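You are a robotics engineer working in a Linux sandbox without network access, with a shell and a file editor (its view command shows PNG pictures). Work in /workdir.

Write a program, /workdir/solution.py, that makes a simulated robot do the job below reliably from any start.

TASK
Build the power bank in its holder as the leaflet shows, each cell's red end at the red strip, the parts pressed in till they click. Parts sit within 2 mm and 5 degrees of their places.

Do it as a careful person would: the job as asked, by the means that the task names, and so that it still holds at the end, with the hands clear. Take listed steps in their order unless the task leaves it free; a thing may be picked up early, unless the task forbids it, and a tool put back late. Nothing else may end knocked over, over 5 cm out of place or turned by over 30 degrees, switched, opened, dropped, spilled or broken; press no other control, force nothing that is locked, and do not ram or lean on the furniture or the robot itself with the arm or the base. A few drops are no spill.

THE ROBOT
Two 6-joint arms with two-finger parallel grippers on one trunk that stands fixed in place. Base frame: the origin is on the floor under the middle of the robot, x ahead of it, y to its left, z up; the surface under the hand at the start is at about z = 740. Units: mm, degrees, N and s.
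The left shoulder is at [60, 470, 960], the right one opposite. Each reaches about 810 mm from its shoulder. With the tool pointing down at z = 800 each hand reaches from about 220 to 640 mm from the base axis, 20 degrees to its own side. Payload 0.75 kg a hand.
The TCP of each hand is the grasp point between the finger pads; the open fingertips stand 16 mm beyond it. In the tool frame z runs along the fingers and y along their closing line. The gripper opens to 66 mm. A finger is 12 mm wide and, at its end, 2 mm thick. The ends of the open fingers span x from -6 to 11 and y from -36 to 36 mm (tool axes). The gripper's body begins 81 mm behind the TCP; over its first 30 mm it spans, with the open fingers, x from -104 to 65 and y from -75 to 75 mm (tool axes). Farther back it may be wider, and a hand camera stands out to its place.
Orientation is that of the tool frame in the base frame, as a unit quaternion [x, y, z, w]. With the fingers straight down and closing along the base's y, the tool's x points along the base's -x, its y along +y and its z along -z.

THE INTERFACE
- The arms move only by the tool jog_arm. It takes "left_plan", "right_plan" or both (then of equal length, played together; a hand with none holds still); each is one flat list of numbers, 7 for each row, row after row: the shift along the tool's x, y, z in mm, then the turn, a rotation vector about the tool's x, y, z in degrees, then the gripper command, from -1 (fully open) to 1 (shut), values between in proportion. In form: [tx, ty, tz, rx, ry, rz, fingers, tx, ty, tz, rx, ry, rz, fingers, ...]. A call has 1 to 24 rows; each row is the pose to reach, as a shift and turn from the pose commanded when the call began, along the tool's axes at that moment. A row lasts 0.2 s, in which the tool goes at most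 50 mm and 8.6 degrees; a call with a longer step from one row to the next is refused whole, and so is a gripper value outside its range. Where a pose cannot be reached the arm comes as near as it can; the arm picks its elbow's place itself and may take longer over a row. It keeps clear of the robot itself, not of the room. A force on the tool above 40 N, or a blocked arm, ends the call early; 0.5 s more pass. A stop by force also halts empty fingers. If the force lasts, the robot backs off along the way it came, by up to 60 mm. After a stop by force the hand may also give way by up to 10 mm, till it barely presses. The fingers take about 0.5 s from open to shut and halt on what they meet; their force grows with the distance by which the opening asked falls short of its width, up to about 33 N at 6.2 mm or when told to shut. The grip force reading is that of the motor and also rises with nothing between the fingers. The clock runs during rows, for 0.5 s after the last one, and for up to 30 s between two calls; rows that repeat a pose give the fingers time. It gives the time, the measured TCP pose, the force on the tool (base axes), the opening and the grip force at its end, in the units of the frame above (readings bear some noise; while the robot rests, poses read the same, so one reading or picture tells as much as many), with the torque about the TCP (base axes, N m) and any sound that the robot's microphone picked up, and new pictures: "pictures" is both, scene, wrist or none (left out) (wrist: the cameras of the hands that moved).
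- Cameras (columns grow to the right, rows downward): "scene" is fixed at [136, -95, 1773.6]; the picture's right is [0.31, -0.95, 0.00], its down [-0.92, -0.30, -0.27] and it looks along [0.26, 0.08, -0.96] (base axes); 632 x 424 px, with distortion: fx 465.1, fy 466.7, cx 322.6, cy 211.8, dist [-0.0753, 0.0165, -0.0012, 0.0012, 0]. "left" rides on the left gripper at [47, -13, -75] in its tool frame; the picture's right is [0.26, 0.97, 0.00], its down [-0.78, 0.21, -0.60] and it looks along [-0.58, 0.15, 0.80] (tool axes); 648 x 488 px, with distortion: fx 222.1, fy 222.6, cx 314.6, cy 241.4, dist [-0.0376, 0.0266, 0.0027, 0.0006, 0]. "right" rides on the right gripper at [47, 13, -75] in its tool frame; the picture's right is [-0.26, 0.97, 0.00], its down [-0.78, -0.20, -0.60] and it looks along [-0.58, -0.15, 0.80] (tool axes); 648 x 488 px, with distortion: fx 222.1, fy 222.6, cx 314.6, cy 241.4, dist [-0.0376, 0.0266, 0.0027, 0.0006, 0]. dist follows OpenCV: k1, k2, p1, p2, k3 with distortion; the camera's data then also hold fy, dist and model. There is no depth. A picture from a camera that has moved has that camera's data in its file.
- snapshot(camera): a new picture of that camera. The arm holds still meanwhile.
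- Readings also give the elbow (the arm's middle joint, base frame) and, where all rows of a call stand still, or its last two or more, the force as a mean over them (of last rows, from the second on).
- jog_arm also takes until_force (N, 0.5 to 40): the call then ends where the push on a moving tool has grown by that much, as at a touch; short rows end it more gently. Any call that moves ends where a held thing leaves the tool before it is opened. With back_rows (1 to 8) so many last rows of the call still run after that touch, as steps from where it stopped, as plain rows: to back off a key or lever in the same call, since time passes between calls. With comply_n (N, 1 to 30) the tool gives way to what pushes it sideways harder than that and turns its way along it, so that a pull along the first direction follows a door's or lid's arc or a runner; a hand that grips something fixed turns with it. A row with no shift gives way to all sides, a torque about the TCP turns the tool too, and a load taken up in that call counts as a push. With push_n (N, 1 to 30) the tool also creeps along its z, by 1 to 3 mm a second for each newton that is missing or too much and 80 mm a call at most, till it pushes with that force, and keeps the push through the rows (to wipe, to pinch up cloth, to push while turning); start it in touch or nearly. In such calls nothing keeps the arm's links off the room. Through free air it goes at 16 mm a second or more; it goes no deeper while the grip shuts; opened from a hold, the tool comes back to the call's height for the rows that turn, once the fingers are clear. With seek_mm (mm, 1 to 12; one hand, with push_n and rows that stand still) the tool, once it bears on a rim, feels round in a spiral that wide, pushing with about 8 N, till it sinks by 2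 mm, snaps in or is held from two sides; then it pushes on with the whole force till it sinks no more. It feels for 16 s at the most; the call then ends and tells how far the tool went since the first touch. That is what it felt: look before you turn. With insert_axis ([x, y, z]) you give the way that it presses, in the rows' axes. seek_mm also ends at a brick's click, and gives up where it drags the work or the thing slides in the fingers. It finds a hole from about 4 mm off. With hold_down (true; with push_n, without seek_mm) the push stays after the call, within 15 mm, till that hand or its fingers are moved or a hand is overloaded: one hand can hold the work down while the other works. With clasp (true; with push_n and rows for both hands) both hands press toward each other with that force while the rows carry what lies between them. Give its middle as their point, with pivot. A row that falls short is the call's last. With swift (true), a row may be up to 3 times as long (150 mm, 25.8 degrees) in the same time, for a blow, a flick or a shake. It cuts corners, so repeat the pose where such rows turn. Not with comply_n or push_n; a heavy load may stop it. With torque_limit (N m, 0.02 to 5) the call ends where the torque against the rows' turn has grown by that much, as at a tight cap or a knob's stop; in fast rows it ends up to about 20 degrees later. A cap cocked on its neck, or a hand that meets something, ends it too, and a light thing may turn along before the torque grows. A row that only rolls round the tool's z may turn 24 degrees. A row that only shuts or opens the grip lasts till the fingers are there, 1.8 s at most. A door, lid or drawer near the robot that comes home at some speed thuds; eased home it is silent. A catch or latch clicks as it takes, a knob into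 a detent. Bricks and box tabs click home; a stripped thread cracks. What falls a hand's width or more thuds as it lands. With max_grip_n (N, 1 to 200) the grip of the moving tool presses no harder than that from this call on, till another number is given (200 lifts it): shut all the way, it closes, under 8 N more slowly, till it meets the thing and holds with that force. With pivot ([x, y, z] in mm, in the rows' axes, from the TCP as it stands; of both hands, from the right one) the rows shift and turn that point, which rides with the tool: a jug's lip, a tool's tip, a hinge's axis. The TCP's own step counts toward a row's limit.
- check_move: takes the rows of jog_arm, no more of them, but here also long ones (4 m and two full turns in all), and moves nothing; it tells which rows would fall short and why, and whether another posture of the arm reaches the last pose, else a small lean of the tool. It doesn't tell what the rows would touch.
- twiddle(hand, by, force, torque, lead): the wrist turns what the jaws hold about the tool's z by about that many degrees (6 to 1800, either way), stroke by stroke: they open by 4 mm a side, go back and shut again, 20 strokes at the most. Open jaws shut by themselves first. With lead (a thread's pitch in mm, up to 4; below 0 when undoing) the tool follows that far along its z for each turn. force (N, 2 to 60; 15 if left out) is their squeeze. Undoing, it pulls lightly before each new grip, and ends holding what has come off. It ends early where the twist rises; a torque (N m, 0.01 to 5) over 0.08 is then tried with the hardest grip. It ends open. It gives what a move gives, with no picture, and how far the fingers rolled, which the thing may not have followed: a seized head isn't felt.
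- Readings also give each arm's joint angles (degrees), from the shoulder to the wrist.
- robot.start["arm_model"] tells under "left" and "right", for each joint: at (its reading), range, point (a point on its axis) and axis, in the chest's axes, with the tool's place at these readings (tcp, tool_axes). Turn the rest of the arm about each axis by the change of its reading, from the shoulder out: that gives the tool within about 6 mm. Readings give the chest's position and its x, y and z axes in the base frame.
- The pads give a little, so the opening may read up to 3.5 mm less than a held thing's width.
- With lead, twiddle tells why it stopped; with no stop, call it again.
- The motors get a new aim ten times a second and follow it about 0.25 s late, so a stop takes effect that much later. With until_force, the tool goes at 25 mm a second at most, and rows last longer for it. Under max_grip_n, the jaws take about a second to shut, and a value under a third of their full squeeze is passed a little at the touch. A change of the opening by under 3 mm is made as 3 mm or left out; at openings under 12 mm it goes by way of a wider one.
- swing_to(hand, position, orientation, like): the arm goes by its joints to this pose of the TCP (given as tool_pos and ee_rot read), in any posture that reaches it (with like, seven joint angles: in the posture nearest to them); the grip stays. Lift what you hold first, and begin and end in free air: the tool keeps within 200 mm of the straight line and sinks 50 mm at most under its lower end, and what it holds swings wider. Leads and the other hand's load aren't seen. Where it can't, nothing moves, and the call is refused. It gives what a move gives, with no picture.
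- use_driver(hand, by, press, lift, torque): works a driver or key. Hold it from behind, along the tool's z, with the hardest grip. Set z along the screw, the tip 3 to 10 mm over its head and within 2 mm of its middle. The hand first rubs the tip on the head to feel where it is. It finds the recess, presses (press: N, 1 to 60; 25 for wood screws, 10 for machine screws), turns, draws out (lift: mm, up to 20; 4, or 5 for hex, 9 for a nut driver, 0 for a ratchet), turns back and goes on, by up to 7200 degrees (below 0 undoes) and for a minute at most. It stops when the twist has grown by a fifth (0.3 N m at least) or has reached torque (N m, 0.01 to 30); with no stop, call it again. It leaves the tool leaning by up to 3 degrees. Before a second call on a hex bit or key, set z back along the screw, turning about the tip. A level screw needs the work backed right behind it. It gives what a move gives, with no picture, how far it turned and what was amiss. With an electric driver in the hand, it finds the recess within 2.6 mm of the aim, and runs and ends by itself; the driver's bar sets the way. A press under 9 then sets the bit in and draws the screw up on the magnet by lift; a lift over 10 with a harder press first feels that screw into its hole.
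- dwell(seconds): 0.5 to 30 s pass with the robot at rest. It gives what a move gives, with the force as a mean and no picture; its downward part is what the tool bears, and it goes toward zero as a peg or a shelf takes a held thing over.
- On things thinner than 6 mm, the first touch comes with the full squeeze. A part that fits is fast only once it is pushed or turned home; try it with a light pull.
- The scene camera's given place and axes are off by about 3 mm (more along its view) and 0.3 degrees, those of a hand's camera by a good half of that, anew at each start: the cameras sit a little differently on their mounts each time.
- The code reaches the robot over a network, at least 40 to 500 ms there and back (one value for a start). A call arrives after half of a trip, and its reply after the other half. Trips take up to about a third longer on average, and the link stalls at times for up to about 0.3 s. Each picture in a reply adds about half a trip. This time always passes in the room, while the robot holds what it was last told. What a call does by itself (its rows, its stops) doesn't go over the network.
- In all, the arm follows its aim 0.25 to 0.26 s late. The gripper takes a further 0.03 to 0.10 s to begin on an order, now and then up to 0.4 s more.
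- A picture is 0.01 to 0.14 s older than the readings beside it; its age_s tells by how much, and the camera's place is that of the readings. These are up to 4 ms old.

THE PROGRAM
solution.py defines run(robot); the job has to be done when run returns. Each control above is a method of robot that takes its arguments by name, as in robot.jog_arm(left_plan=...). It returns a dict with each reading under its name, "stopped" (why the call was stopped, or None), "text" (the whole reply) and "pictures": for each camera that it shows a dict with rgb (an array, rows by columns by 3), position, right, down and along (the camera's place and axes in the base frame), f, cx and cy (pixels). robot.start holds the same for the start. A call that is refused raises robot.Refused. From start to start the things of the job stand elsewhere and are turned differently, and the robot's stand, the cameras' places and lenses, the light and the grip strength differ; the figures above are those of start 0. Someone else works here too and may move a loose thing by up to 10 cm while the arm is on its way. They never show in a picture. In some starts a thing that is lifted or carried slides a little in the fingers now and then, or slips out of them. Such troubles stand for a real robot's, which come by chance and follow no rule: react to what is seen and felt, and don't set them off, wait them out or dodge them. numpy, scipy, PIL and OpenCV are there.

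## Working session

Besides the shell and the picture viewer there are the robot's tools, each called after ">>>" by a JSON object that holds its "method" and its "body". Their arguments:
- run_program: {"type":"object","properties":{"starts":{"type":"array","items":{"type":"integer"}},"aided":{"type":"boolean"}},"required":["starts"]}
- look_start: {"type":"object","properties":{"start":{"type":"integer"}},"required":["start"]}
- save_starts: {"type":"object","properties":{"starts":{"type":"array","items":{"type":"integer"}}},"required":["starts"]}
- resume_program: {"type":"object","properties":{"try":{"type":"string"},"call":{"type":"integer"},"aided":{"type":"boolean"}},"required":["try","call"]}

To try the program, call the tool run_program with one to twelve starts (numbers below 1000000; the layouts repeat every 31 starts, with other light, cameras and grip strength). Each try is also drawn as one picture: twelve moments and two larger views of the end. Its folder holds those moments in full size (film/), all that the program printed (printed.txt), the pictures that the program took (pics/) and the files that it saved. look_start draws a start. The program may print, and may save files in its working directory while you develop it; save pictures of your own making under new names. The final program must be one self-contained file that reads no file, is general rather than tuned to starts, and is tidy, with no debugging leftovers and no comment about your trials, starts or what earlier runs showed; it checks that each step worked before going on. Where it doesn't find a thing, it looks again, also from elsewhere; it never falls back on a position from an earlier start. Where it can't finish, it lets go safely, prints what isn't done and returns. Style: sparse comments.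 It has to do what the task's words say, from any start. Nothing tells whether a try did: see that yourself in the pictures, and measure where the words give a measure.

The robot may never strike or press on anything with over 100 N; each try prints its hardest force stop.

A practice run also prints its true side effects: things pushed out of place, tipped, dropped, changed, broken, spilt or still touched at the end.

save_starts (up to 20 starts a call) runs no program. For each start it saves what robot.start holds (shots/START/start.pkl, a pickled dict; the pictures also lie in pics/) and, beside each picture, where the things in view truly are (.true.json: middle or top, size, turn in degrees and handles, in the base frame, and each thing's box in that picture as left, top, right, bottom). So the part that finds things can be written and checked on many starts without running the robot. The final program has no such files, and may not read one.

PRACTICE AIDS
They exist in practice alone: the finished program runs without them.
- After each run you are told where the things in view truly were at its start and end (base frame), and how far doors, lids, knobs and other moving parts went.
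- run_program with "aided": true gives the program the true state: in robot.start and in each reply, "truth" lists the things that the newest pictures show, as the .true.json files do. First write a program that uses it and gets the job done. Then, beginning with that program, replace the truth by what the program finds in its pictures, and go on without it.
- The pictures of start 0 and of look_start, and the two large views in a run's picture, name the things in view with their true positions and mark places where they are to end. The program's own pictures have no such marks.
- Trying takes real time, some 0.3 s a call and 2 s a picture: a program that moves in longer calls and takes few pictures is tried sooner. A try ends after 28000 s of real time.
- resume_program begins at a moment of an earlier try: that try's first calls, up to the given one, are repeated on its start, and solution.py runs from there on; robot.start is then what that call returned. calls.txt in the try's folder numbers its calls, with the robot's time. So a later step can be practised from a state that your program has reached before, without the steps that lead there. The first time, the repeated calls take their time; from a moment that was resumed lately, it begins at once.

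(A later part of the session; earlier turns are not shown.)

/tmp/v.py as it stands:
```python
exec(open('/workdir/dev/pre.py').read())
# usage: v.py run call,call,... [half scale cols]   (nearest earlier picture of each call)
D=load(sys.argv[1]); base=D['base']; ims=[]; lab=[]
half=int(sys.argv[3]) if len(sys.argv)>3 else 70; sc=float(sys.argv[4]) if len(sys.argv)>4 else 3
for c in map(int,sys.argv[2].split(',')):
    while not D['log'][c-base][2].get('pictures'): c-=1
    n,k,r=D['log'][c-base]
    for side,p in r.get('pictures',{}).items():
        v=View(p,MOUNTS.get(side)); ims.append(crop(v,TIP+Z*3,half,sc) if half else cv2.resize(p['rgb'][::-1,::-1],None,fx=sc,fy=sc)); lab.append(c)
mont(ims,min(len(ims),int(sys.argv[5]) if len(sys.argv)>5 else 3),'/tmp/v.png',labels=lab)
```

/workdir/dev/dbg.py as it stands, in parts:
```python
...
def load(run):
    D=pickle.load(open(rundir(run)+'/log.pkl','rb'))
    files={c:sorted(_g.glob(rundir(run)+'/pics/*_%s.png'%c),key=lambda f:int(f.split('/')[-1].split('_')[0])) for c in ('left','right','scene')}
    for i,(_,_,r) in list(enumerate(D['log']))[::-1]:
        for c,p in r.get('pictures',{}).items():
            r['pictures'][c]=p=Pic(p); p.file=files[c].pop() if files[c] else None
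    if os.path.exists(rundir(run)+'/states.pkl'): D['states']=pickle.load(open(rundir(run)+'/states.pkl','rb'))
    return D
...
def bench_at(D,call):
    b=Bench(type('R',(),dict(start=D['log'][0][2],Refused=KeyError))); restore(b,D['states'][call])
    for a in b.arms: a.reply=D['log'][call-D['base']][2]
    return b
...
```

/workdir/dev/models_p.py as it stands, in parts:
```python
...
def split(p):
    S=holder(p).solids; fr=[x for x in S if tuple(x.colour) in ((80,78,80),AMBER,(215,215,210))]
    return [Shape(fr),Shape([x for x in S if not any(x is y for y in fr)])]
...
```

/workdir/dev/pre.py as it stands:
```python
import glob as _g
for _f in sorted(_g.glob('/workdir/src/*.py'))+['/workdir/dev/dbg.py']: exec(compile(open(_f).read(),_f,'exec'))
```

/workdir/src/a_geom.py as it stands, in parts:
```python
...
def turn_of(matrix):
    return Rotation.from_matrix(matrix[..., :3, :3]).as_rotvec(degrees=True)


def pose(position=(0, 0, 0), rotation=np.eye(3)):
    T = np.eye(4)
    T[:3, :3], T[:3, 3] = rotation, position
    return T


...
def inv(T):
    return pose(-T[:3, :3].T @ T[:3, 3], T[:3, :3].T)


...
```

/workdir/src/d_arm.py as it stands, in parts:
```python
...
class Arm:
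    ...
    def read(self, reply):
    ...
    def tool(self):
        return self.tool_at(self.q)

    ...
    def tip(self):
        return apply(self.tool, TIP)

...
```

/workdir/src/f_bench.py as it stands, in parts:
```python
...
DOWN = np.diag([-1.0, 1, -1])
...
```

>>> {"method": "run_program", "body": {"starts": [0,1,3,5,6,8], "aided": true}}

```text
start 0: the program ran to its end; ended at 292 s after 85 calls; force stops 0; side effects: none; picture: runs/052_start0/film.png
truly, at the start (base frame, mm): red contact strip middle [578.0, 150.0, 754.0], turned -90.0 degrees; white contact strip middle [532.0, 150.0, 754.0], turned -90.0 degrees; protection board middle [436.0, -268.0, 754.0], turned -80.0 degrees; round cell middle [286.0, 220.0, 753.0], turned 79.0 degrees; round cell middle [376.0, 128.0, 757.0], turned 56.0 degrees; round cell middle [281.0, 99.0, 749.0], turned -178.0 degrees; round cell middle [433.0, 259.0, 749.0], turned -89.0 degrees; round cell middle [453.0, 150.0, 755.0], turned -90.0 degrees; round cell middle [398.0, 47.0, 749.0], turned -78.0 degrees; charger board middle [424.0, -354.0, 759.0], turned -84.0 degrees; charge gauge middle [594.0, -186.0, 745.0], turned 37.0 degrees; power button middle [577.0, -67.0, 744.0], turned 90.0 degrees; torch module middle [627.0, -104.0, 745.0], turned 94.0 degrees; upper shell middle [321.0, -87.0, 767.0], turned -102.0 degrees; thumb nut middle [400.0, 295.0, 758.0], turned -90.0 degrees; rubber cushion middle [448.0, 295.0, 755.0], turned -90.0 degrees
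truly, at the end (base frame, mm): red contact strip middle [578.0, 150.0, 754.0], turned -90.0 degrees; white contact strip middle [532.0, 150.0, 754.0], turned -90.0 degrees; protection board middle [436.0, -268.0, 754.0], turned -80.0 degrees; round cell middle [286.0, 220.0, 753.0], turned 79.0 degrees; round cell middle [376.0, 128.0, 757.0], turned 56.0 degrees; round cell middle [281.0, 99.0, 749.0], turned -178.0 degrees; round cell middle [433.0, 259.0, 749.0], turned -89.0 degrees; round cell middle [453.0, 150.0, 755.0], turned -90.0 degrees; round cell middle [398.0, 47.0, 749.0], turned -78.0 degrees; charger board middle [485.0, -156.0, 762.0], turned -90.0 degrees; charge gauge middle [594.0, -186.0, 745.0], turned 37.0 degrees; power button middle [577.0, -67.0, 744.0], turned 90.0 degrees; torch module middle [627.0, -104.0, 745.0], turned 94.0 degrees; upper shell middle [321.0, -87.0, 767.0], turned -102.0 degrees; thumb nut middle [400.0, 445.0, 758.0], turned -90.0 degrees; thumb nut middle [400.0, 395.0, 758.0], turned -90.0 degrees
Stopped, since there is no way to take the torch to its place. Not put in: torch, gauge, button, guard, red strip, white strip, cell, cell, cell, cell, cell, cell, lid.
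steps ch64 | calls 85 cpu 43

start 1: the program ran to its end; ended at 1602 s after 987 calls; force stops 3, the hardest at 47 N; side effects: none; picture: runs/052_start1/film.png
truly, at the start (base frame, mm): red contact strip middle [629.0, 192.0, 754.0], turned -88.0 degrees; white contact strip middle [584.0, 190.0, 754.0], turned -89.0 degrees; protection board middle [549.0, -252.0, 754.0], turned -93.0 degrees; round cell middle [322.0, 288.0, 749.0], turned 17.0 degrees; round cell middle [406.0, 186.0, 755.0], turned 92.0 degrees; round cell middle [326.0, 115.0, 749.0], turned -14.0 degrees; round cell middle [570.0, 248.0, 755.0], turned 165.0 degrees; round cell middle [504.0, 189.0, 755.0], turned -88.0 degrees; round cell middle [530.0, 132.0, 757.0], turned 66.0 degrees; charger board middle [518.0, -333.0, 759.0], turned -97.0 degrees; charge gauge middle [393.0, -233.0, 751.0], turned -158.0 degrees; power button middle [671.0, -176.0, 744.0], turned -121.0 degrees; torch module middle [338.0, -197.0, 745.0], turned 87.0 degrees; upper shell middle [415.0, -78.0, 767.0], turned -81.0 degrees; parts board middle [511.0, 189.0, 746.0], turned -88.0 degrees; thumb nut middle [450.0, 345.0, 758.0], turned -90.0 degrees
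truly, at the end (base frame, mm): protection board middle [549.0, -252.0, 755.0], turned -93.0 degrees; round cell middle [406.0, 186.0, 755.0], turned 92.0 degrees; round cell middle [326.0, 115.0, 749.0], turned -14.0 degrees; round cell middle [570.0, 248.0, 755.0], turned 165.0 degrees; round cell middle [504.0, 189.0, 755.0], turned -88.0 degrees; charger board middle [592.0, -279.0, 753.0], turned -120.0 degrees; charge gauge middle [393.0, -233.0, 751.0], turned -164.0 degrees; torch module middle [297.0, -34.0, 747.0], turned 32.0 degrees; upper shell middle [415.0, -78.0, 767.0], turned -82.0 degrees; thumb nut middle [450.0, 495.0, 758.0], turned -90.0 degrees; thumb nut middle [450.0, 445.0, 758.0], turned -90.0 degrees; thumb nut middle [450.0, 395.0, 758.0], turned -90.0 degrees; rubber cushion middle [498.0, 495.0, 755.0], turned -90.0 degrees; rubber cushion middle [498.0, 445.0, 755.0], turned -90.0 degrees; thumb nut middle [450.0, 345.0, 758.0], turned -90.0 degrees; rubber cushion middle [498.0, 395.0, 755.0], turned -90.0 degrees
258 SETBACK in seat the torch does not go in
382 SETBACK in seat the torch does not go in
386 SETBACK in set_down right hand out of reach, approached as far as the arm can
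393 SET DOWN
499 SETBACK in seat the torch does not go in
503 SETBACK in set_down right hand out of reach, approached as far as the arm can
510 SET DOWN
617 SETBACK in seat the torch does not go in
621 SETBACK in set_down right hand out of reach, approached as far as the arm can
628 SET DOWN
728 SETBACK in seat the torch does not go in
732 SETBACK in set_down right hand out of reach, approached as far as the arm can
739 SET DOWN
851 SETBACK in seat the torch does not go in
855 SETBACK in set_down right hand out of reach, approached as far as the arm can
862 SET DOWN
975 SETBACK in seat the torch does not go in
979 SETBACK in set_down right hand out of reach, approached as far as the arm can
Stopped, since too many setbacks. Not put in: torch, gauge, button, guard, red strip, white strip, cell, cell, cell, cell, cell, cell, lid.
986 SET DOWN
steps ch109 | calls 987 cpu 96

start 3: the program ran to its end; ended at 598 s after 205 calls; force stops 2, the hardest at 40 N; side effects: pb board is still touched; picture: runs/052_start3/film.png
truly, at the start (base frame, mm): red contact strip middle [628.0, 200.0, 754.0], turned -90.0 degrees; white contact strip middle [582.0, 200.0, 754.0], turned -90.0 degrees; protection board middle [628.0, -230.0, 754.0], turned -85.0 degrees; round cell middle [408.0, 280.0, 755.0], turned 79.0 degrees; round cell middle [321.0, 249.0, 749.0], turned 86.0 degrees; round cell middle [320.0, 136.0, 749.0], turned 176.0 degrees; round cell middle [503.0, 254.0, 755.0], turned -90.0 degrees; round cell middle [444.0, 185.0, 755.0], turned -65.0 degrees; round cell middle [502.0, 89.0, 749.0], turned -67.0 degrees; charger board middle [609.0, -315.0, 759.0], turned -89.0 degrees; charge gauge middle [644.0, -74.0, 745.0], turned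 -68.0 degrees; power button middle [645.0, -171.0, 744.0], turned 98.0 degrees; torch module middle [421.0, -223.0, 745.0], turned -37.0 degrees; upper shell middle [375.0, -78.0, 767.0], turned -98.0 degrees; parts board middle [375.0, -78.0, 756.0], turned -96.0 degrees; lower shell middle [535.0, -35.0, 762.0], turned -90.0 degrees
truly, at the end (base frame, mm): red contact strip middle [628.0, 200.0, 754.0], turned -90.0 degrees; white contact strip middle [582.0, 200.0, 754.0], turned -90.0 degrees; protection board middle [628.0, -230.0, 754.0], turned -85.0 degrees; round cell middle [408.0, 280.0, 755.0], turned 79.0 degrees; round cell middle [321.0, 249.0, 749.0], turned 86.0 degrees; round cell middle [320.0, 136.0, 749.0], turned 176.0 degrees; round cell middle [444.0, 185.0, 755.0], turned -65.0 degrees; round cell middle [502.0, 89.0, 749.0], turned -67.0 degrees; charger board middle [394.0, -450.0, 954.0], turned -149.0 degrees; torch module middle [421.0, -223.0, 745.0], turned -37.0 degrees; upper shell middle [375.0, -78.0, 767.0], turned -98.0 degrees; thumb nut middle [450.0, 395.0, 758.0], turned -90.0 degrees; rubber cushion middle [498.0, 445.0, 755.0], turned -90.0 degrees; thumb nut middle [450.0, 345.0, 758.0], turned -90.0 degrees; rubber cushion middle [498.0, 395.0, 755.0], turned -90.0 degrees; stop peg middle [542.0, 445.0, 760.0], turned -90.0 degrees
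152 SETBACK in seat the charger does not go in
159 SET DOWN
Stopped, since no charger was found. Not put in: charger, torch, gauge, button, guard, red strip, white strip, cell, cell, cell, cell, cell, cell, lid.
steps  | calls 205 cpu 70

start 5: the program ran to its end; ended at 394 s after 127 calls; force stops 1, the hardest at 40 N; side effects: none; picture: runs/052_start5/film.png
truly, at the start (base frame, mm): red contact strip middle [573.0, 317.0, 754.0], turned -89.0 degrees; white contact strip middle [527.0, 316.0, 754.0], turned -89.0 degrees; protection board middle [504.0, -122.0, 754.0], turned -86.0 degrees; round cell middle [315.0, 386.0, 755.0], turned 179.0 degrees; round cell middle [350.0, 314.0, 755.0], turned 91.0 degrees; round cell middle [408.0, 205.0, 752.0], turned -9.0 degrees; round cell middle [447.0, 370.0, 755.0], turned -89.0 degrees; round cell middle [448.0, 316.0, 755.0], turned -89.0 degrees; round cell middle [449.0, 262.0, 755.0], turned 91.0 degrees; charger board middle [483.0, -207.0, 759.0], turned -89.0 degrees; charge gauge middle [357.0, -254.0, 751.0], turned -84.0 degrees; power button middle [379.0, 144.0, 744.0], turned -172.0 degrees; torch module middle [570.0, -53.0, 745.0], turned 115.0 degrees; upper shell middle [299.0, 108.0, 767.0], turned -95.0 degrees; thumb nut middle [400.0, 445.0, 758.0], turned -90.0 degrees; parts board middle [455.0, 315.0, 746.0], turned -89.0 degrees
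truly, at the end (base frame, mm): red contact strip middle [573.0, 317.0, 754.0], turned -89.0 degrees; white contact strip middle [527.0, 316.0, 754.0], turned -89.0 degrees; protection board middle [504.0, -122.0, 755.0], turned -86.0 degrees; round cell middle [315.0, 386.0, 755.0], turned 179.0 degrees; round cell middle [350.0, 314.0, 755.0], turned 91.0 degrees; round cell middle [408.0, 205.0, 752.0], turned -9.0 degrees; round cell middle [447.0, 370.0, 755.0], turned -89.0 degrees; round cell middle [448.0, 316.0, 755.0], turned -89.0 degrees; round cell middle [449.0, 262.0, 755.0], turned 91.0 degrees; charger board middle [485.0, -6.0, 762.0], turned -90.0 degrees; charge gauge middle [358.0, -254.0, 751.0], turned -87.0 degrees; power button middle [379.0, 144.0, 744.0], turned -172.0 degrees; torch module middle [570.0, -53.0, 745.0], turned 115.0 degrees; upper shell middle [299.0, 108.0, 767.0], turned -95.0 degrees; thumb nut middle [400.0, 495.0, 758.0], turned -90.0 degrees; thumb nut middle [400.0, 445.0, 758.0], turned -90.0 degrees
Stopped, since there is no way to take the torch to its place. Not put in: torch, gauge, button, guard, red strip, white strip, cell, cell, cell, cell, cell, cell, lid.
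steps ch99 | calls 127 cpu 43

start 6: the program ran to its end; ended at 1329 s after 655 calls; force stops 4, the hardest at 43 N; side effects: pb button is still touched; picture: runs/052_start6/film.png
truly, at the start (base frame, mm): red contact strip middle [648.0, 206.0, 754.0], turned -86.0 degrees; white contact strip middle [602.0, 203.0, 754.0], turned -86.0 degrees; protection board middle [611.0, -220.0, 754.0], turned -84.0 degrees; round cell middle [413.0, 305.0, 749.0], turned 101.0 degrees; round cell middle [335.0, 213.0, 749.0], turned 5.0 degrees; round cell middle [413.0, 151.0, 757.0], turned -136.0 degrees; round cell middle [520.0, 253.0, 755.0], turned -86.0 degrees; round cell middle [523.0, 199.0, 755.0], turned -86.0 degrees; round cell middle [559.0, 113.0, 755.0], turned -176.0 degrees; charger board middle [592.0, -305.0, 759.0], turned -88.0 degrees; charge gauge middle [458.0, 20.0, 745.0], turned 123.0 degrees; power button middle [599.0, -340.0, 750.0], turned 76.0 degrees; torch module middle [457.0, -202.0, 751.0], turned 28.0 degrees; upper shell middle [353.0, -16.0, 767.0], turned -87.0 degrees; gold phone middle [415.0, 822.0, 758.0], turned 2.0 degrees; orange pad middle [415.0, 918.0, 757.0], turned 2.0 degrees
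truly, at the end (base frame, mm): red contact strip middle [648.0, 206.0, 754.0], turned -86.0 degrees; white contact strip middle [602.0, 203.0, 754.0], turned -86.0 degrees; protection board middle [611.0, -221.0, 754.0], turned -84.0 degrees; round cell middle [413.0, 305.0, 749.0], turned 101.0 degrees; round cell middle [335.0, 213.0, 749.0], turned 5.0 degrees; round cell middle [413.0, 151.0, 757.0], turned -136.0 degrees; round cell middle [520.0, 253.0, 755.0], turned -86.0 degrees; round cell middle [523.0, 199.0, 755.0], turned -86.0 degrees; round cell middle [559.0, 113.0, 755.0], turned -176.0 degrees; charger board middle [290.0, -285.0, 747.0], turned -107.0 degrees; charge gauge middle [292.0, -278.0, 753.0], turned -107.0 degrees; power button middle [296.0, -148.0, 785.0], turned -151.0 degrees; torch module middle [314.0, -297.0, 752.0], turned -107.0 degrees; upper shell middle [353.0, -16.0, 767.0], turned -87.0 degrees; lower shell middle [311.0, -217.0, 746.0], turned -107.0 degrees; parts board middle [353.0, -16.0, 756.0], turned -85.0 degrees
44 SETBACK in pick stopped in row 3 (right hand): the held thing left the tool; the commanded pose is now the measured one
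234 SETBACK in seat the torch does not go in
241 SET DOWN
422 SETBACK in seat the gauge does not go in
477 SETBACK in pick the button is not where it was
483 SETBACK in pick the button is not where it was
497 SETBACK in check_grip the button is not in the fingers as it should be
514 SETBACK in check_grip the button is not in the fingers as it should be
534 SETBACK in seat the shell is not seen
626 SETBACK in seat the button is upside down
631 SETBACK in set_down right hand out of reach, approached as far as the arm can
635 SETBACK in set_down right hand out of reach, approached as far as the arm can
639 SETBACK in set_down right hand out of reach, approached as far as the arm can
643 SETBACK in set_down right hand out of reach, approached as far as the arm can
Stopped, since too many setbacks. Not put in: button, guard, red strip, white strip, cell, cell, cell, cell, cell, cell, lid.
647 SETBACK in set_down right hand out of reach, approached as far as the arm can
651 SETBACK in set_down right hand out of reach, approached as far as the arm can
655 SETBACK in set_down right hand out of reach, approached as far as the arm can
steps ch98 to273 ga466 | calls 655 cpu 87

start 8: the program ran to its end; ended at 282 s after 96 calls; force stops 0; side effects: none; picture: runs/052_start8/film.png
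truly, at the start (base frame, mm): red contact strip middle [628.0, 200.0, 754.0], turned -90.0 degrees; white contact strip middle [582.0, 200.0, 754.0], turned -90.0 degrees; protection board middle [595.0, -254.0, 754.0], turned -95.0 degrees; round cell middle [334.0, 251.0, 752.0], turned -127.0 degrees; round cell middle [405.0, 200.0, 755.0], turned 90.0 degrees; round cell middle [334.0, 157.0, 749.0], turned -27.0 degrees; round cell middle [503.0, 254.0, 755.0], turned -90.0 degrees; round cell middle [503.0, 200.0, 755.0], turned -90.0 degrees; round cell middle [515.0, 112.0, 755.0], turned 27.0 degrees; charger board middle [561.0, -335.0, 759.0], turned -99.0 degrees; charge gauge middle [362.0, -150.0, 745.0], turned -149.0 degrees; power button middle [425.0, 23.0, 744.0], turned -166.0 degrees; torch module middle [640.0, -108.0, 745.0], turned 40.0 degrees; upper shell middle [348.0, -18.0, 767.0], turned -98.0 degrees; parts board middle [348.0, -18.0, 756.0], turned -96.0 degrees; thumb nut middle [450.0, 345.0, 758.0], turned -90.0 degrees
truly, at the end (base frame, mm): red contact strip middle [628.0, 200.0, 754.0], turned -90.0 degrees; white contact strip middle [582.0, 200.0, 754.0], turned -90.0 degrees; protection board middle [595.0, -254.0, 754.0], turned -95.0 degrees; round cell middle [334.0, 251.0, 752.0], turned -127.0 degrees; round cell middle [405.0, 200.0, 755.0], turned 90.0 degrees; round cell middle [334.0, 157.0, 749.0], turned -27.0 degrees; round cell middle [503.0, 254.0, 755.0], turned -90.0 degrees; round cell middle [503.0, 200.0, 755.0], turned -90.0 degrees; round cell middle [515.0, 112.0, 755.0], turned 27.0 degrees; charge gauge middle [362.0, -150.0, 745.0], turned -149.0 degrees; power button middle [425.0, 23.0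, 744.0], turned -166.0 degrees; upper shell middle [348.0, -18.0, 767.0], turned -98.0 degrees; thumb nut middle [450.0, 345.0, 758.0], turned -90.0 degrees; parts board middle [540.0, 420.0, 748.0], turned -90.0 degrees; clamp base middle [525.0, 645.0, 770.0], turned -90.0 degrees; parts board middle [521.0, -283.0, 747.0], turned -95.0 degrees
Stopped, since there is no way to take the torch to its place. Not put in: torch, gauge, button, guard, red strip, white strip, cell, cell, cell, cell, cell, cell, lid.
steps ch81 | calls 96 cpu 40
```

```bash
cd /workdir; cut -c1-220 runs/052_start1/trace.txt | sed -n 1,75p
```

```text
11  look [ 0.1   0.01 -1.  ] 287
26  look [ 0.22 -0.41 -0.88] 228
27  look [ 0.05 -0.   -1.  ] 230
28  look [ 0.05  0.03 -1.  ] 232
29  look [ 0.03 -0.09 -1.  ] 227
31  look [ 0.13  0.31 -0.94] 226
32  look [ 0.04  0.01 -1.  ] 227
33  look [-0.08  0.05 -1.  ] 231
34  look [ 0.04  0.01 -1.  ] 229
34 STOCK long  1.09 [514 195 744] | short 1.06 [ 481 -278  745] | lid 1.13 [419 -74 764] | cell 1.16 [409 191 753] | cell 1.11 [506 194 753] | cell 1.01 [534 137 754] | cell 0.94 [328 119 747] | cell 0.83 [323 292 746] |
35  look [ 0.05 -0.01 -1.  ] 123
35 EXAMINE charger True [ 522.6 -328.9  758.1] z[-0.   -0.01  1.  ] h-7 true [ 518 -333  759] t0 y-97
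35 PLAN charger pick:r/17@0 seat:r/16@0
38  refit [2.1 0.4 1.6] [ 1. -2. -0.] sc 0.85 sh 0.73 [ 524.7 -328.5  759.7] z[-0.03 -0.03  1.  ] h-7 true [ 518 -333  759] t0 y-97
39  refit [-0.7 -0.1 -0.7] [-0.  0.  0.] sc 0.93 sh 0.79 [ 524.  -328.6  759. ] z[-0.02 -0.03  1.  ] h-7 true [ 518 -333  759] t0 y-97
44  hold d [0.2 0.  0.1] [-0.2 -0.8  0.2] sh 0.85 op 33.7 true [ 516 -333  793] t0 y-97
44  picked
44 PLAN charger seat:r/17@-0
45  hold d [-0.   0.1 -0.1] [0.3 0.5 0.2] sh 0.77 op 33.7 true [ 533 -105  787] t1 y-89
45  bearing True [-0.5  0.7 -0.6] sh 0.84 rel [-2.2  0.9 23.6] [0.1 0.4 0.6] sh 0.77 true [ 533 -105  787] t1 y-89
46  bearing True [-0.1  0.1 -0.1] sh 0.87 rel [-0.7 -0.1  8.5] [0.2 0.2 0.1] sh 0.73 true [ 534 -107  772] t1 y-90
49  bearing True [0.1 0.2 0.3] sh 0.89 rel [ 0.3 -0.3  4.5] [ 0.1  0.2 -0.3] sh 0.74 true [ 535 -107  767] t1 y-90
52  load False 1 [ 0.8  0.2 -0.5] [3.1, 3.3, 10.0] 
53  bearing True [ 0.1  0.2 -0.1] sh 0.86 rel [0.4 0.4 0.4] [1.2 0.  0.3] sh 0.73 true [ 535 -106  763] t0 y-90
53  touch [0.4 0.4 0.4] ends [0.4 0.2 0.4] [0.4 0.6 0.4] true [ 535 -106  763] t0 y-90
59  load False 5 [-0.8 -0.7 -3.1] [-11.3, -6.4, 32.9] 
60  bearing True [ 0.3 -0.3  0.2] sh 0.88 rel [-1.  -0.2  2.4] [3.3 1.3 0.4] sh 0.69 true [ 534 -107  766] t5 y-90
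62  bearing True [-0.2 -0.  -0.1] sh 0.84 rel [-0.1 -0.5  3.8] [ 0.4  0.4 -0.1] sh 0.70 true [ 535 -107  767] t2 y-90
65  load False 1 [0.7 0.7 0. ] [-4.1, -3.8, 9.0] 
66  bearing True [-0.7 -0.2 -0.1] sh 0.84 rel [ 0.2 -0.1  0.4] [-0.1 -0.  -0.4] sh 0.67 true [ 536 -106  764] t2 y-90
66  touch [ 0.2 -0.1  0.4] ends [0.2 0.1 0.4] [ 0.2 -0.4  0.5] true [ 536 -106  764] t2 y-90
72  load False 5 [ 0.   0.2 -0.8] [-4.7, -4.7, 34.9] 
73  bearing True [ 0.5 -0.4  0.2] sh 0.82 rel [1.7 0.9 5.9] [1.7 0.4 0.1] sh 0.76 true [ 537 -105  769] t4 y-90
77  bearing True [-0.2  0.5  0.1] sh 0.93 rel [-0.1 -0.6  0.7] [-0.4  0.2 -0.1] sh 0.74 true [ 535 -107  764] t3 y-90
82  load False 1 [-0.1  0.  -0. ] [-1.7, -0.9, 10.5] 
83  bearing True [-0.2 -0.5 -0.2] sh 0.88 rel [ 0.2 -0.2  0.7] [0.2 0.1 0.2] sh 0.74 true [ 536 -106  764] t3 y-90
83  touch [ 0.2 -0.2  0.7] ends [ 0.2 -0.3  0.7] [ 0.2 -0.1  0.6] true [ 536 -106  764] t3 y-90
88  load False 4 [-0.1 -0.  -0.3] [-4.4, -4.4, 32.5] stopped in row 3 (right hand): the force on the tool passed its limit at 40 N (the readings are from after the stop); the commanded pose is now the measured one
89  bearing True [ 0.2 -0.1  0.1] sh 0.87 rel [ 5.1  2.9 19.4] [ 2.8 -1.1  0. ] sh 0.74 true [ 540 -103  782] t5 y-90
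93  bearing True [-0.1 -0.1 -0.4] sh 0.83 rel [ 1.7  2.6 12.7] [ 0.2 -0.5 -0. ] sh 0.75 true [ 537 -103  776] t2 y-90
99  load False 1 [-0.3  0.2 -2.9] [-7.8, -5.5, 6.4] 
100  bearing True [-0.2 -0.1  0.3] sh 0.89 rel [ 0.3 -0.1  0.5] [-0.6 -0.1  0.1] sh 0.72 true [ 536 -106  764] t2 y-90
100  touch [ 0.3 -0.1  0.5] ends [ 0.3 -0.1  0.5] [ 0.3 -0.1  0.6] true [ 536 -106  764] t2 y-90
105  load True 4 [-0.4 -0.4 -1.3] [6.9, 4.7, 27.7] 
109 DONE charger
110  look [ 0.03 -0.11 -0.99] 125
110 EXAMINE torch False [ 342.7 -192.3  743.3] z[ 1.   -0.04  0.03] h-37 true [ 338 -197  745] t90 y87
111  look [ 0.47  0.21 -0.86] 189
112  look [ 0.07 -0.25 -0.96] 186
112 STOCK long  1.09 [514 195 744] | short 1.06 [ 481 -278  745] | lid 0.91 [421 -74 762] | cell 1.16 [409 191 753] | cell 1.11 [506 194 753] | cell 1.01 [534 137 754] | cell 0.94 [328 119 747] | cell 0.83 [323 292 746] 
114  look [ 0.22 -0.4  -0.89] 227
115  look [ 0.05  0.   -1.  ] 228
116  look [ 0.04  0.03 -1.  ] 232
117  look [ 0.03 -0.08 -1.  ] 228
119  look [ 0.23  0.05 -0.97] 227
120  look [ 0.04  0.04 -1.  ] 229
121  look [-0.01  0.05 -1.  ] 234
122  look [-0.02  0.05 -1.  ] 227
122 STOCK long  1.14 [514 194 743] | short 1.04 [ 481 -278  745] | lid 1.08 [420 -73 764] | cell 1.16 [409 191 753] | cell 1.09 [507 194 753] | cell 0.99 [534 137 754] | cell 0.91 [328 120 747] | cell 0.83 [323 292 746] 
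123  look [ 0.02 -0.12 -0.99] 132
125  look [ 0.04  0.64 -0.76] 124
126  look [-0.3   0.21 -0.93] 125
128  look [ 0.63  0.04 -0.77] 125
131  look [ 0.04 -0.67 -0.74] 148
135  look [ 0.04  0.64 -0.77] 125
135 EXAMINE torch True [ 342.7 -192.   742.4] z[ 1.   -0.06  0.01] h72 true [ 338 -197  745] t90 y87
135 PLAN torch pick:r/1@-1 rest:r/0@-1 pick:r/54@-1 seat:r/36@-1
136  refit [-1.5 -0.2 -2.4] [1. 2. 1.] sc 1.06 sh 0.76 [ 341.2 -192.3  740. ] z[ 1.   -0.04 -0.03] h131 true [ 338 -197  745] t90 y87
137  refit [-0.1 -0.7  1.1] [ 0. -0. -0.] sc 1.24 sh 0.79 [ 341.1 -193.   741.1] z[ 1.   -0.05 -0.03] h122 true [ 338 -197  745] t90 y87
142  hold d [ 0.2 -0.1 -0.8] [ 0.  -1.7  0.1] sh 0.71 op 10.7 true [ 338 -196  780] t90 y87
142  picked
142 PLAN torch rest:r/2@-1 pick:r/54@-1 seat:r/36@-1
143  bearing True [0.6 0.4 0.4] sh 1.00 rel [-140.7    0.3   31. ] [ 39.3  83.2 -41.1] sh 0.61 true [ 424 -115  794] t86 y38
147 PLAN torch pick:r/54@-1 seat:r/36@-1
148  refit [0.1 1.4 0.6] [1. 1. 2.] sc 1.37 sh 0.89 [ 428.7 -106.6  776.3] z[ 0.65 -0.76 -0.01] h162 true [ 424 -114  778] t90 y39
```

```bash
cd /workdir && cat > /tmp/l.py <<'EOF'
exec(open('/workdir/dev/pre.py').read())
# l.py run side a-b ...
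D=load(sys.argv[1]); s=sys.argv[2]
for rng in sys.argv[3:]:
    a,b=map(int,rng.split('-'))
    for c in range(a,b+1):
        n,k,r=D['log'][c-D['base']]
        if s+'_tool_pos' not in r: continue
        A=bench_at(D,c).arms[s=='right']
        print(c,n[:4],len(k.get(s+'_plan',[]))//7,A.tip.round(1),turn_of(A.tool@inv(pose(rotation=DOWN))).round(1),'F',r[s+'_wrist_force'],'op',r[s+'_opening'],r[s+'_grip_force'],r.get('heard') or '',(r['stopped'] or '')[:40])
    print()
EOF
python /tmp/l.py 052_start1 right 50-59 66-72 100-105; cut -c1-220 runs/052_start1/trace.txt | sed -n 76,125p
```

```text
50 jog_ 6 [ 538.9 -107.8  764.9] [ 12.8  12.7 -88.7] F [-10.7, -7.7, 6.6] op 33.7 32.5  
51 jog_ 3 [ 539.4 -107.6  764.5] [ 13.   12.7 -88.7] F [3.1, 3.3, 10.0] op 33.7 33.2  
52 jog_ 2 [ 539.7 -107.6  764.4] [ 12.9  12.7 -88.6] F [5.4, 2.6, 7.0] op 33.7 33.6  
54 jog_ 3 [ 539.7 -107.6  764.1] [ 12.9  12.6 -88.4] F [-2.5, -2.1, 14.3] op 33.7 32.9  
55 jog_ 3 [ 539.4 -107.9  763.4] [ 12.8  12.7 -88.5] F [9.6, 6.1, 20.3] op 33.7 32.3  
56 jog_ 3 [ 539.3 -108.   763.6] [ 12.8  12.7 -88.5] F [-3.7, -3.4, 25.8] op 33.7 33.1  
57 jog_ 3 [ 539.4 -108.1  763.5] [ 12.8  12.7 -88.5] F [6.3, 4.2, 31.0] op 33.7 33.0  
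58 jog_ 3 [ 538.6 -108.6  761.6] [ 12.5  12.8 -88.7] F [-11.3, -6.4, 32.9] op 34.0 32.7  
59 jog_ 2 [ 538.9 -108.1  761.2] [ 12.6  12.8 -88.6] F [4.2, 2.8, 6.1] op 33.7 32.7  

67 jog_ 3 [ 539.6 -108.4  761.6] [ 10.9   9.2 -89.3] F [3.7, 1.8, 15.1] op 33.7 32.8  
68 jog_ 3 [ 539.5 -108.6  761.3] [ 10.9   9.3 -89.5] F [-3.9, -2.8, 20.3] op 33.7 32.9  
69 jog_ 3 [ 539.6 -109.   760.5] [ 11.1   9.2 -89.6] F [15.0, 8.3, 25.8] op 34.0 32.4  
70 jog_ 3 [ 539.5 -109.   760.5] [ 11.1   9.3 -89.6] F [-2.3, -1.9, 30.2] op 34.0 33.4  
71 jog_ 3 [ 539.5 -109.1  760.6] [ 11.1   9.3 -89.6] F [-4.7, -4.7, 34.9] op 33.7 33.1  
72 jog_ 2 [ 539.6 -108.1  761. ] [ 11.    9.2 -89.4] F [0.8, 0.1, 5.8] op 34.0 32.5  

101 jog_ 3 [ 539.6 -108.6  760.8] [ 10.1   6.1 -89.3] F [-2.6, -2.5, 10.3] op 34.0 33.1  
102 jog_ 3 [ 539.4 -108.6  760.5] [ 10.    6.3 -89.4] F [1.7, 0.3, 16.7] op 34.0 33.1  
103 jog_ 3 [ 539.4 -108.8  760.5] [ 10.1   6.3 -89.5] F [4.2, 1.8, 22.3] op 34.0 33.2  
104 jog_ 3 [ 538.7 -109.7  759.8] [  9.9   6.5 -89.7] F [6.9, 4.7, 27.7] op 34.0 32.6 snap 
105 jog_ 2 [ 539.4 -108.7  759.6] [ 10.    6.3 -89.6] F [11.9, 9.2, 2.5] op 34.0 33.4  

149  refit [ 0.2 -1.1  1.4] [ 0.  0. -0.] sc 1.32 sh 0.90 [ 428.9 -107.7  777.7] z[ 0.64 -0.77 -0.02] h158 true [ 424 -114  778] t90 y39
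154  hold d [ 0.4 -0.2 -0.7] [-0.2  1.1 -0.3] sh 0.71 op 10.7 true [ 423 -114  811] t90 y41
154  picked
154 PLAN torch seat:r/35@-1
155  hold d [-0.3 -0.   0.7] [-0.  -0.3 -0. ] sh 0.68 op 10.7 true [ 559 -108  793] t1 y90
155  bearing True [0.4 1.5 1.8] sh 0.31 rel [-1.   2.3 24.7] [ 0.6  1.9 -0.5] sh 0.69 true [ 559 -108  793] t1 y90
156  bearing True [ 0.9  0.1 -1. ] sh 0.29 rel [ 0.8 -1.6  6.6] [-0.1 -0.1 -0.2] sh 0.68 true [ 561 -112  776] t2 y90
160  bearing True [0.2 0.3 0.2] sh 0.27 rel [-0.8 -1.   2.8] [-0.3  0.8 -0. ] sh 0.66 true [ 559 -112  772] t2 y90
166  load False 1 [-0.7 -1.4 -4.5] [-3.3, -3.6, 5.2] 
167  bearing True [ 0.5 -0.6 -0.8] sh 0.27 rel [-1.1 -2.4 -6.8] [-0.6  0.2  0. ] sh 0.67 true [ 558 -113  764] t2 y90
167  touch [-1.5 -2.8 -4.3] ends [-1.5 -2.8 -4.3] [-1.5 -2.8 -4.3] true [ 558 -113  764] t2 y90
168  bearing True [-0.2  0.1 -0.3] sh 0.26 rel [-2.3 -2.6  2.3] [-1.4  0.2  0.3] sh 0.54 true [ 558 -112  771] t2 y91
170  bearing True [-0.3  0.2  0.6] sh 0.27 rel [-0.8  0.1  4.7] [-1.   0.4 -0.1] sh 0.70 true [ 560 -110  772] t2 y91
176  load False 1 [-1.3 -1.6 -3.5] [-1.8, -2.5, 6.2] 
177  bearing True [-0.1  0.1  0.4] sh 0.29 rel [-1.  -2.2 -4.2] [ 0.3  0.2 -0.4] sh 0.76 true [ 559 -112  763] t3 y90
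177  touch [-1.5 -2.6 -1.7] ends [-1.5 -2.6 -1.6] [-1.5 -2.7 -1.7] true [ 559 -112  763] t3 y90
178  bearing True [0.1 0.3 0. ] sh 0.29 rel [-2.1 -3.1  2.7] [-0.3  0.4 -0.4] sh 0.68 true [ 559 -113  768] t2 y90
180  bearing True [-0.3  0.5 -0. ] sh 0.28 rel [0.7 0.9 3.6] [-0.4 -0.2 -0. ] sh 0.73 true [ 561 -110  769] t3 y91
186  load False 1 [ 0.  -0.6 -1.2] [2.0, 2.6, 5.0] 
187  bearing True [-0.   0.   0.4] sh 0.31 rel [ 1.3 -0.9 -1.5] [-0.2 -0.5 -0.6] sh 0.88 true [ 562 -111  764] t3 y90
187  touch [ 0.9 -1.2  0.3] ends [ 0.9 -1.2  0.3] [ 0.9 -1.3  0.3] true [ 562 -111  764] t3 y90
193  load False 5 [-0.4  0.4 -1.6] [5.7, 3.1, 32.6] 
194  bearing True [-0.1 -0.1  0.2] sh 0.31 rel [-0.3 -1.5  2.2] [-0.9  1.   0.1] sh 0.85 true [ 561 -112  766] t0 y90
198  bearing True [-0.9  0.2 -0.1] sh 0.29 rel [-2.  -1.   3.4] [-0.2  1.1 -0.6] sh 0.76 true [ 560 -111  768] t1 y90
204  load False 1 [ 1.8 -0.1  0.1] [-6.2, -5.7, 9.0] 
205  bearing True [ 0.7 -0.3 -0.4] sh 0.30 rel [ 1.3 -1.4 -1.5] [ 0.1 -0.1  0.4] sh 0.89 true [ 563 -112  764] t2 y91
205  touch [ 0.9 -1.7  0.3] ends [ 0.9 -1.7  0.3] [ 0.9 -1.7  0.3] true [ 563 -112  764] t2 y91
211  load False 5 [-0.2  0.4 -1.2] [1.0, -1.4, 34.9] 
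212  bearing True [ 0.5 -0.5 -0.2] sh 0.30 rel [ 0.8 -2.5  2.8] [-0.4  1.   0.8] sh 0.84 true [ 562 -112  767] t0 y91
216  bearing True [0.7 0.1 0.2] sh 0.27 rel [-1.2  0.4  2.1] [-0.4  1.3  0.3] sh 0.84 true [ 560 -109  767] t1 y90
221  load False 1 [ 0.5  0.5 -0.3] [-4.3, -5.3, 9.6] 
222  bearing False [0. 0. 0.] sh 0.24 rel [ 0.5  0.7 -1.1] [ 0.1 -0.  -0.5] sh 0.90 true [ 561 -109  763] t3 y90
222  touch [0.1 0.5 0.3] ends [0.1 0.5 0.3] [0.1 0.5 0.3] true [ 561 -109  763] t3 y90
228  load False 5 [ 0.1 -0.  -1.1] [4.6, 2.1, 34.0] 
229  bearing True [-0.3  0.2 -0.1] sh 0.26 rel [ 0.4 -0.7  3.1] [-0.3  0.8 -0.5] sh 0.84 true [ 561 -110  767] t1 y89
232  bearing True [ 0.2 -0.2  0.1] sh 0.26 rel [ 0.1 -0.7  3.7] [ 0.   0.3 -0. ] sh 0.83 true [ 561 -111  768] t1 y90
235  load False 1 [ 0.2  0.4 -0.2] [-2.1, -3.3, 8.9] 
236  bearing False [0. 0. 0.] sh 0.25 rel [0.4 0.2 0.3] [ 0.2 -0.1 -0.1] sh 0.83 true [ 561 -109  765] t2 y90
236  touch [0.4 0.2 0.3] ends [0.4 0.2 0.3] [0.4 0.2 0.4] true [ 561 -109  765] t2 y90
240  load False 3 [ 0.7 -1.1 -0.5] [5.6, 2.9, 34.6] stopped in row 3 (right hand): the force on the tool passed its limit at 47 N (the readings are from after the stop); the commanded pose is now the measured one
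241  bearing False [0. 0. 0.] sh 0.25 rel [ 5.3  2.2 18.5] [ 2.  -0.9 -0.7] sh 0.83 true [ 565 -108  783] t4 y89
245  bearing True [-0.3  0.3 -0.5] sh 0.29 rel [ 2.6  2.6 10. ] [ 0.2 -0.3  0.1] sh 0.82 true [ 563 -107  775] t3 y90
251  load False 1 [-0.6  0.4 -2.1] [-2.8, -3.5, 10.1] 
252  bearing True [ 0.3 -0.2  0.3] sh 0.26 rel [ 1.   0.4 -0.3] [ 0.9  0.8 -0.2] sh 0.82 true [ 562 -109  765] t3 y90
252  touch [0.8 0.3 0.3] ends [0.8 0.3 0.4] [0.8 0.3 0.2] true [ 562 -109  765] t3 y90
257  load False 4 [ 1.  -1.4 -1.1] [3.1, 2.3, 38.1] stopped in row 2 (right hand): the force on the tool passed its limit at 46 N (the readings are from after the stop); the commanded pose is now the measured one
258 SETBACK in seat the torch does not go in
261 PLAN torch rest:r/48@1 pick:r/54@1 seat:r/36@1
263  bearing True [ 0.1 -0.1 -0.2] sh 0.54 rel [-151.9   39.    15.9] [-24.2 -88.2 -24. ] sh 0.79 true [405 -69 778] t90 y-123
267 PLAN torch pick:r/54@-1 seat:r/36@-1
```

```bash
cd /workdir && python /tmp/l.py 052_start1 right 104-111; python - <<'EOF'
exec(open('/workdir/dev/pre.py').read())
D=load('052_start1')
for c in range(100,160):
    r=D['log'][c][2]
    t=[(x['centre'],x['tilt'],x['yaw']) for x in r.get('truth',[]) if x['name']=='charger board']
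    if r.get('pictures') and t or r.get('heard'): print(c,t,r.get('heard'))
EOF
python /tmp/v.py 052_start1 44,53,100,110,111,112 0 .6 3
```

```text
104 jog_ 3 [ 538.7 -109.7  759.8] [  9.9   6.5 -89.7] F [6.9, 4.7, 27.7] op 34.0 32.6 snap 
105 jog_ 2 [ 539.4 -108.7  759.6] [ 10.    6.3 -89.6] F [11.9, 9.2, 2.5] op 34.0 33.4  
106 jog_ 3 [ 539.  -108.6  760.3] [  9.9   6.1 -89.4] F [-1.0, 0.0, 1.8] op 35.5 0.0  
107 jog_ 8 [ 540.  -108.7  782.5] [ 10.2   5.7 -89.3] F [2.3, 1.5, -5.9] op 35.5 0.0  
108 swin 0 [ 540.2 -108.7  784.2] [ 10.1   5.8 -89.6] F [-1.2, -2.0, -0.1] op 35.5 0.1  
109 jog_ 8 [ 537.2 -111.1  801.1] [  8.7   6.1 -89.6] F [0.8, 0.3, -6.8] op 35.5 0.0  
110 jog_ 16 [ 343.5 -212.1  770.8] [  5.6   6.9 -60.6] F [7.2, 4.9, -5.5] op 35.9 0.0  
111 jog_ 18 [ 319.  -216.1  828.3] [ 10.6 -14.2  14.5] F [4.8, 3.4, -1.5] op 35.9 0.1  

100 [([536.0, -106.0, 764.0], 2, -90.0)] None
104 [([535.0, -106.0, 762.0], 0, -90.0)] snap
110 [([335.0, -209.0, 774.0], 2, -61.0)] None
111 [([307.0, -221.0, 827.0], 32, 10.0)] None
112 [([329.0, -189.0, 831.0], 19, -60.0)] None
114 [([398.0, -458.0, 978.0], 17, -111.0)] None
115 [([398.0, -458.0, 978.0], 17, -111.0)] None
116 [([398.0, -458.0, 978.0], 17, -111.0)] None
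117 [([398.0, -458.0, 978.0], 18, -111.0)] None
119 [([601.0, -90.0, 859.0], 12, -118.0)] None
120 [([602.0, -279.0, 862.0], 7, -117.0)] None
121 [([592.0, -279.0, 753.0], 10, -120.0)] thud
122 [([592.0, -279.0, 753.0], 10, -120.0)] None
123 [([592.0, -279.0, 753.0], 10, -120.0)] None
125 [([592.0, -279.0, 753.0], 10, -120.0)] None
126 [([592.0, -279.0, 753.0], 10, -120.0)] None
128 [([592.0, -279.0, 753.0], 10, -120.0)] None
131 [([592.0, -279.0, 753.0], 10, -120.0)] None
135 [([592.0, -279.0, 753.0], 10, -120.0)] None
136 [([592.0, -279.0, 753.0], 10, -120.0)] None
137 [([592.0, -279.0, 753.0], 10, -120.0)] None
142 [([592.0, -279.0, 753.0], 10, -120.0)] None
143 [([592.0, -279.0, 753.0], 10, -120.0)] None
148 [([592.0, -279.0, 753.0], 10, -120.0)] None
149 [([592.0, -279.0, 753.0], 10, -120.0)] None
154 [([592.0, -279.0, 753.0], 10, -120.0)] None
155 [([592.0, -279.0, 753.0], 10, -120.0)] None
156 [([592.0, -279.0, 753.0], 10, -120.0)] None
```

View /tmp/v.png

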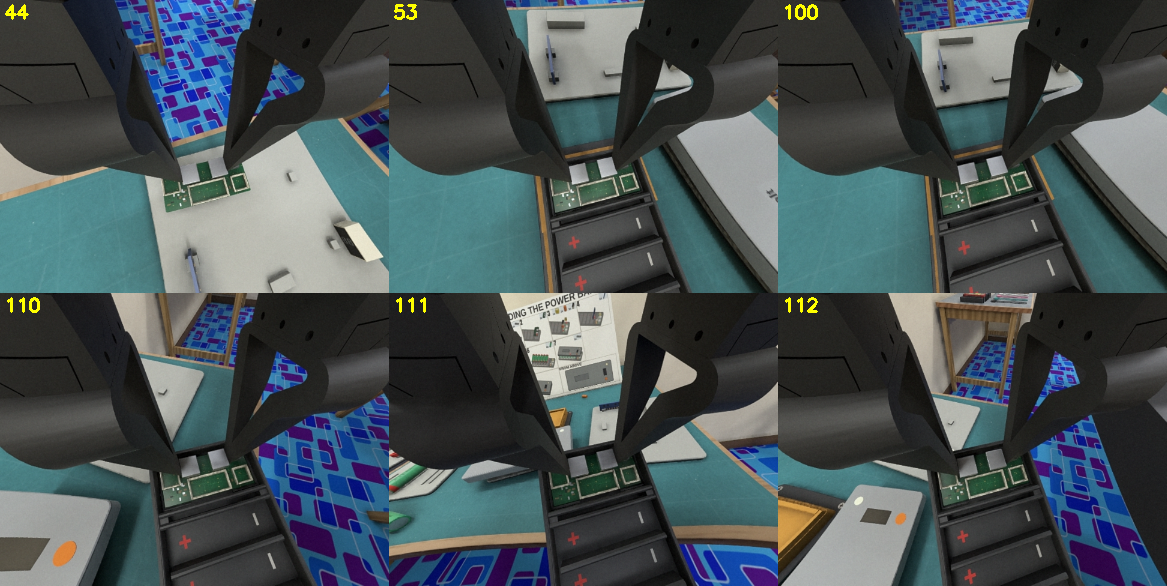

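```bash
cd /workdir && for s in 0 8 5 6 3; do echo == $s; sed -n '/EXAMINE charger/,/DONE charger\|SET DOWN/p' runs/052_start$s/trace.txt | grep -v "look\|refit\|picked\|STOCK\| bearing\|False 1 " | cut -c1-200; done
```

```text
== 0
36 EXAMINE charger True [ 428.  -347.7  757. ] z[-0.   -0.03  1.  ] h7 true [ 424 -354  759] t0 y-84
36 PLAN charger pick:r/7@0 seat:r/8@0
45  hold d [-0.3  0.   0.5] [ 0.2 -1.2  0.2] sh 0.55 op 33.8 true [ 423 -356  794] t0 y-84
45 PLAN charger seat:r/9@0
46  hold d [0.2 0.  0.1] [0.  0.4 0.1] sh 0.62 op 33.8 true [ 485 -157  790] t2 y-89
57  touch [0.4 0.4 0.3] ends [0.4 0.6 0.2] [0.4 0.3 0.4] true [ 486 -156  764] t2 y-90
60  load True 2 [-0.9 -0.7 -1.7] [6.6, 5.3, 20.0] 
64 DONE charger
== 8
35 EXAMINE charger True [ 559.6 -342.   757. ] z[-0.   -0.01  1.  ] h-9 true [ 561 -335  759] t0 y-99
35 PLAN charger pick:r/17@0 seat:r/16@0
46  hold d [0.5 0.  0.2] [-0.1 -1.1  0.2] sh 0.86 op 33.6 true [ 559 -334  793] t0 y-100
46 PLAN charger seat:r/17@-0
47  hold d [-0.1  0.   0.1] [0.5 0.6 0.2] sh 0.81 op 33.6 true [ 533 -105  785] t1 y-90
57  touch [0.4 0.3 0.7] ends [0.4 0.2 0.6] [0.4 0.4 0.8] true [ 536 -106  763] t1 y-90
63  load False 5 [ 0.2 -0.5 -0.7] [-4.3, -1.9, 31.9] 
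72  touch [0.1 0.1 0.9] ends [ 0.1 -0.1  0.7] [0.1 0.3 1. ] true [ 535 -106  764] t2 y-90
77  load True 4 [-0.1 -0.4 -2.1] [12.1, 8.9, 29.1] 
81 DONE charger
== 5
35 EXAMINE charger True [ 477.2 -210.2  755.8] z[0. 0. 1.] h0 true [ 483 -207  759] t0 y-89
35 PLAN charger pick:r/24@0 seat:r/24@0
45  hold d [-0.1 -0.1  0.2] [ 0.7 -0.4 -0.6] sh 0.70 op 33.9 true [ 483 -207  792] t0 y-89
45 PLAN charger seat:r/24@0
46  hold d [-0.2  0.1  0.3] [0.5 0.6 0. ] sh 0.65 op 33.9 true [484  -6 788] t2 y-90
58  touch [0.2 0.2 0.5] ends [0.2 0.3 0.5] [0.2 0.1 0.4] true [486  -6 764] t1 y-90
63  load False 4 [-1.  -1.3 -2. ] [16.3, 15.4, 26.3] stopped in row 3 (right hand): the force on the tool passed its limit at 40 N (the readings are from after the stop); the commanded pose is now the
75  touch [-0.2 -0.1  0.6] ends [-0.2 -0.1  0.6] [-0.2 -0.   0.6] true [485  -6 763] t0 y-90
81  load False 5 [ 0.6 -0.  -1.2] [12.9, 12.0, 31.1] 
91  touch [0.3 0.3 0.8] ends [0.3 0.2 0.9] [0.3 0.3 0.6] true [486  -6 764] t1 y-90
95  load True 3 [-1.7 -1.1 -2.2] [11.9, 11.0, 23.7] 
99 DONE charger
== 6
36 EXAMINE charger True [ 593.7 -312.   755.5] z[-0.01 -0.02  1.  ] h2 true [ 592 -305  759] t0 y-88
36 PLAN charger pick:r/17@0 seat:r/16@0
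44 SETBACK in pick stopped in row 3 (right hand): the held thing left the tool; the commanded pose is now the measured one
52 EXAMINE charger True [ 595.2 -314.2  754.6] z[ 0.   -0.03  1.  ] h-1 true [ 594 -306  759] t0 y-91
52 PLAN charger pick:r/18@0 seat:r/16@0
60  hold d [0.3 0.  0. ] [-0.  -0.8  0.2] sh 0.85 op 33.7 true [ 594 -307  795] t0 y-92
60 PLAN charger seat:r/17@-0
61  hold d [-0.1  0.   0.1] [0.6 0.4 0.2] sh 0.81 op 33.7 true [ 534 -102  787] t2 y-90
73  touch [0.6 0.3 1. ] ends [0.6 0.6 1.3] [0.6 0.1 0.7] true [ 536 -106  764] t4 y-90
79  load False 5 [-0.3 -0.7 -2.1] [8.8, 6.5, 32.2] 
91  touch [0.5 0.2 0.3] ends [0.5 0.2 0.3] [0.5 0.3 0.3] true [ 536 -106  763] t2 y-90
94  load True 2 [-0.5 -0.7 -1.8] [0.2, -0.9, 18.9] 
98 DONE charger
== 3
35 EXAMINE charger True [ 604.9 -326.3  757.8] z[ 0.   -0.01  1.  ] h1 true [ 609 -315  759] t0 y-89
35 PLAN charger pick:r/17@0 seat:r/16@0
44  hold d [ 0. -0. -0.] [ 0.2 -1.2 -0. ] sh 0.84 op 33.7 true [ 609 -315  794] t1 y-89
44 PLAN charger seat:r/17@0
45  hold d [-0.1  0.   0.1] [0.9 0.1 0.4] sh 0.84 op 33.7 true [ 537 -102  791] t0 y-90
54  touch [0.4 0.1 1. ] ends [0.4 0.3 1. ] [ 0.4 -0.   0.9] true [ 536 -106  764] t2 y-90
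60  load False 5 [-1.1 -0.9 -1.7] [-8.6, -5.4, 31.0] 
69  touch [0.4 0.2 0.7] ends [0.4 0.3 0.6] [0.4 0.2 0.8] true [ 536 -106  764] t2 y-90
75  load False 5 [ 0.2 -0.4 -1. ] [12.6, 6.5, 31.6] 
85  touch [ 0.3 -0.1  0.7] ends [0.3 0.  0.7] [ 0.3 -0.1  0.7] true [ 536 -106  764] t3 y-90
91  load False 5 [-0.6 -1.2 -1.6] [12.5, 9.2, 32.4] 
103  touch [0.2 0.2 0.8] ends [0.2 0.2 0.8] [0.2 0.1 0.9] true [ 536 -106  764] t3 y-90
109  load False 5 [ 0.1  0.  -0.5] [10.6, 8.8, 35.1] 
114  touch [ 0.3 -0.   1.1] ends [ 0.3 -0.   0.8] [ 0.3 -0.   1.3] true [ 536 -106  764] t3 y-90
120  load False 5 [-0.5 -0.1 -1.7] [8.1, 6.1, 34.0] 
129  touch [ 0.5 -0.1  0.7] ends [ 0.5 -0.1  0.4] [ 0.5 -0.   0.9] true [ 536 -106  764] t3 y-90
134  load False 4 [-0.7 -0.2 -0.1] [-1.4, -0.6, 28.4] stopped in row 3 (right hand): the force on the tool passed its limit at 40 N (the readings are from after the stop); the commanded pose is now th
146  touch [ 0.3 -0.2  0.9] ends [ 0.3 -0.4  0.7] [0.3 0.  1.1] true [ 536 -106  764] t3 y-90
151  load False 4 [-0.4 -0.  -0.2] [-1.0, -1.7, 30.0] stopped in row 3 (right hand): the force on the tool passed its limit at 40 N (the readings are from after the stop); the commanded pose is now th
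152 SETBACK in seat the charger does not go in
155 PLAN charger None
159 SET DOWN
160 EXAMINE charger False [ 295.3 -235.1  743. ] z[ 0.01 -0.    1.  ] h29 true [ 298 -240  772] t5 y-59
```

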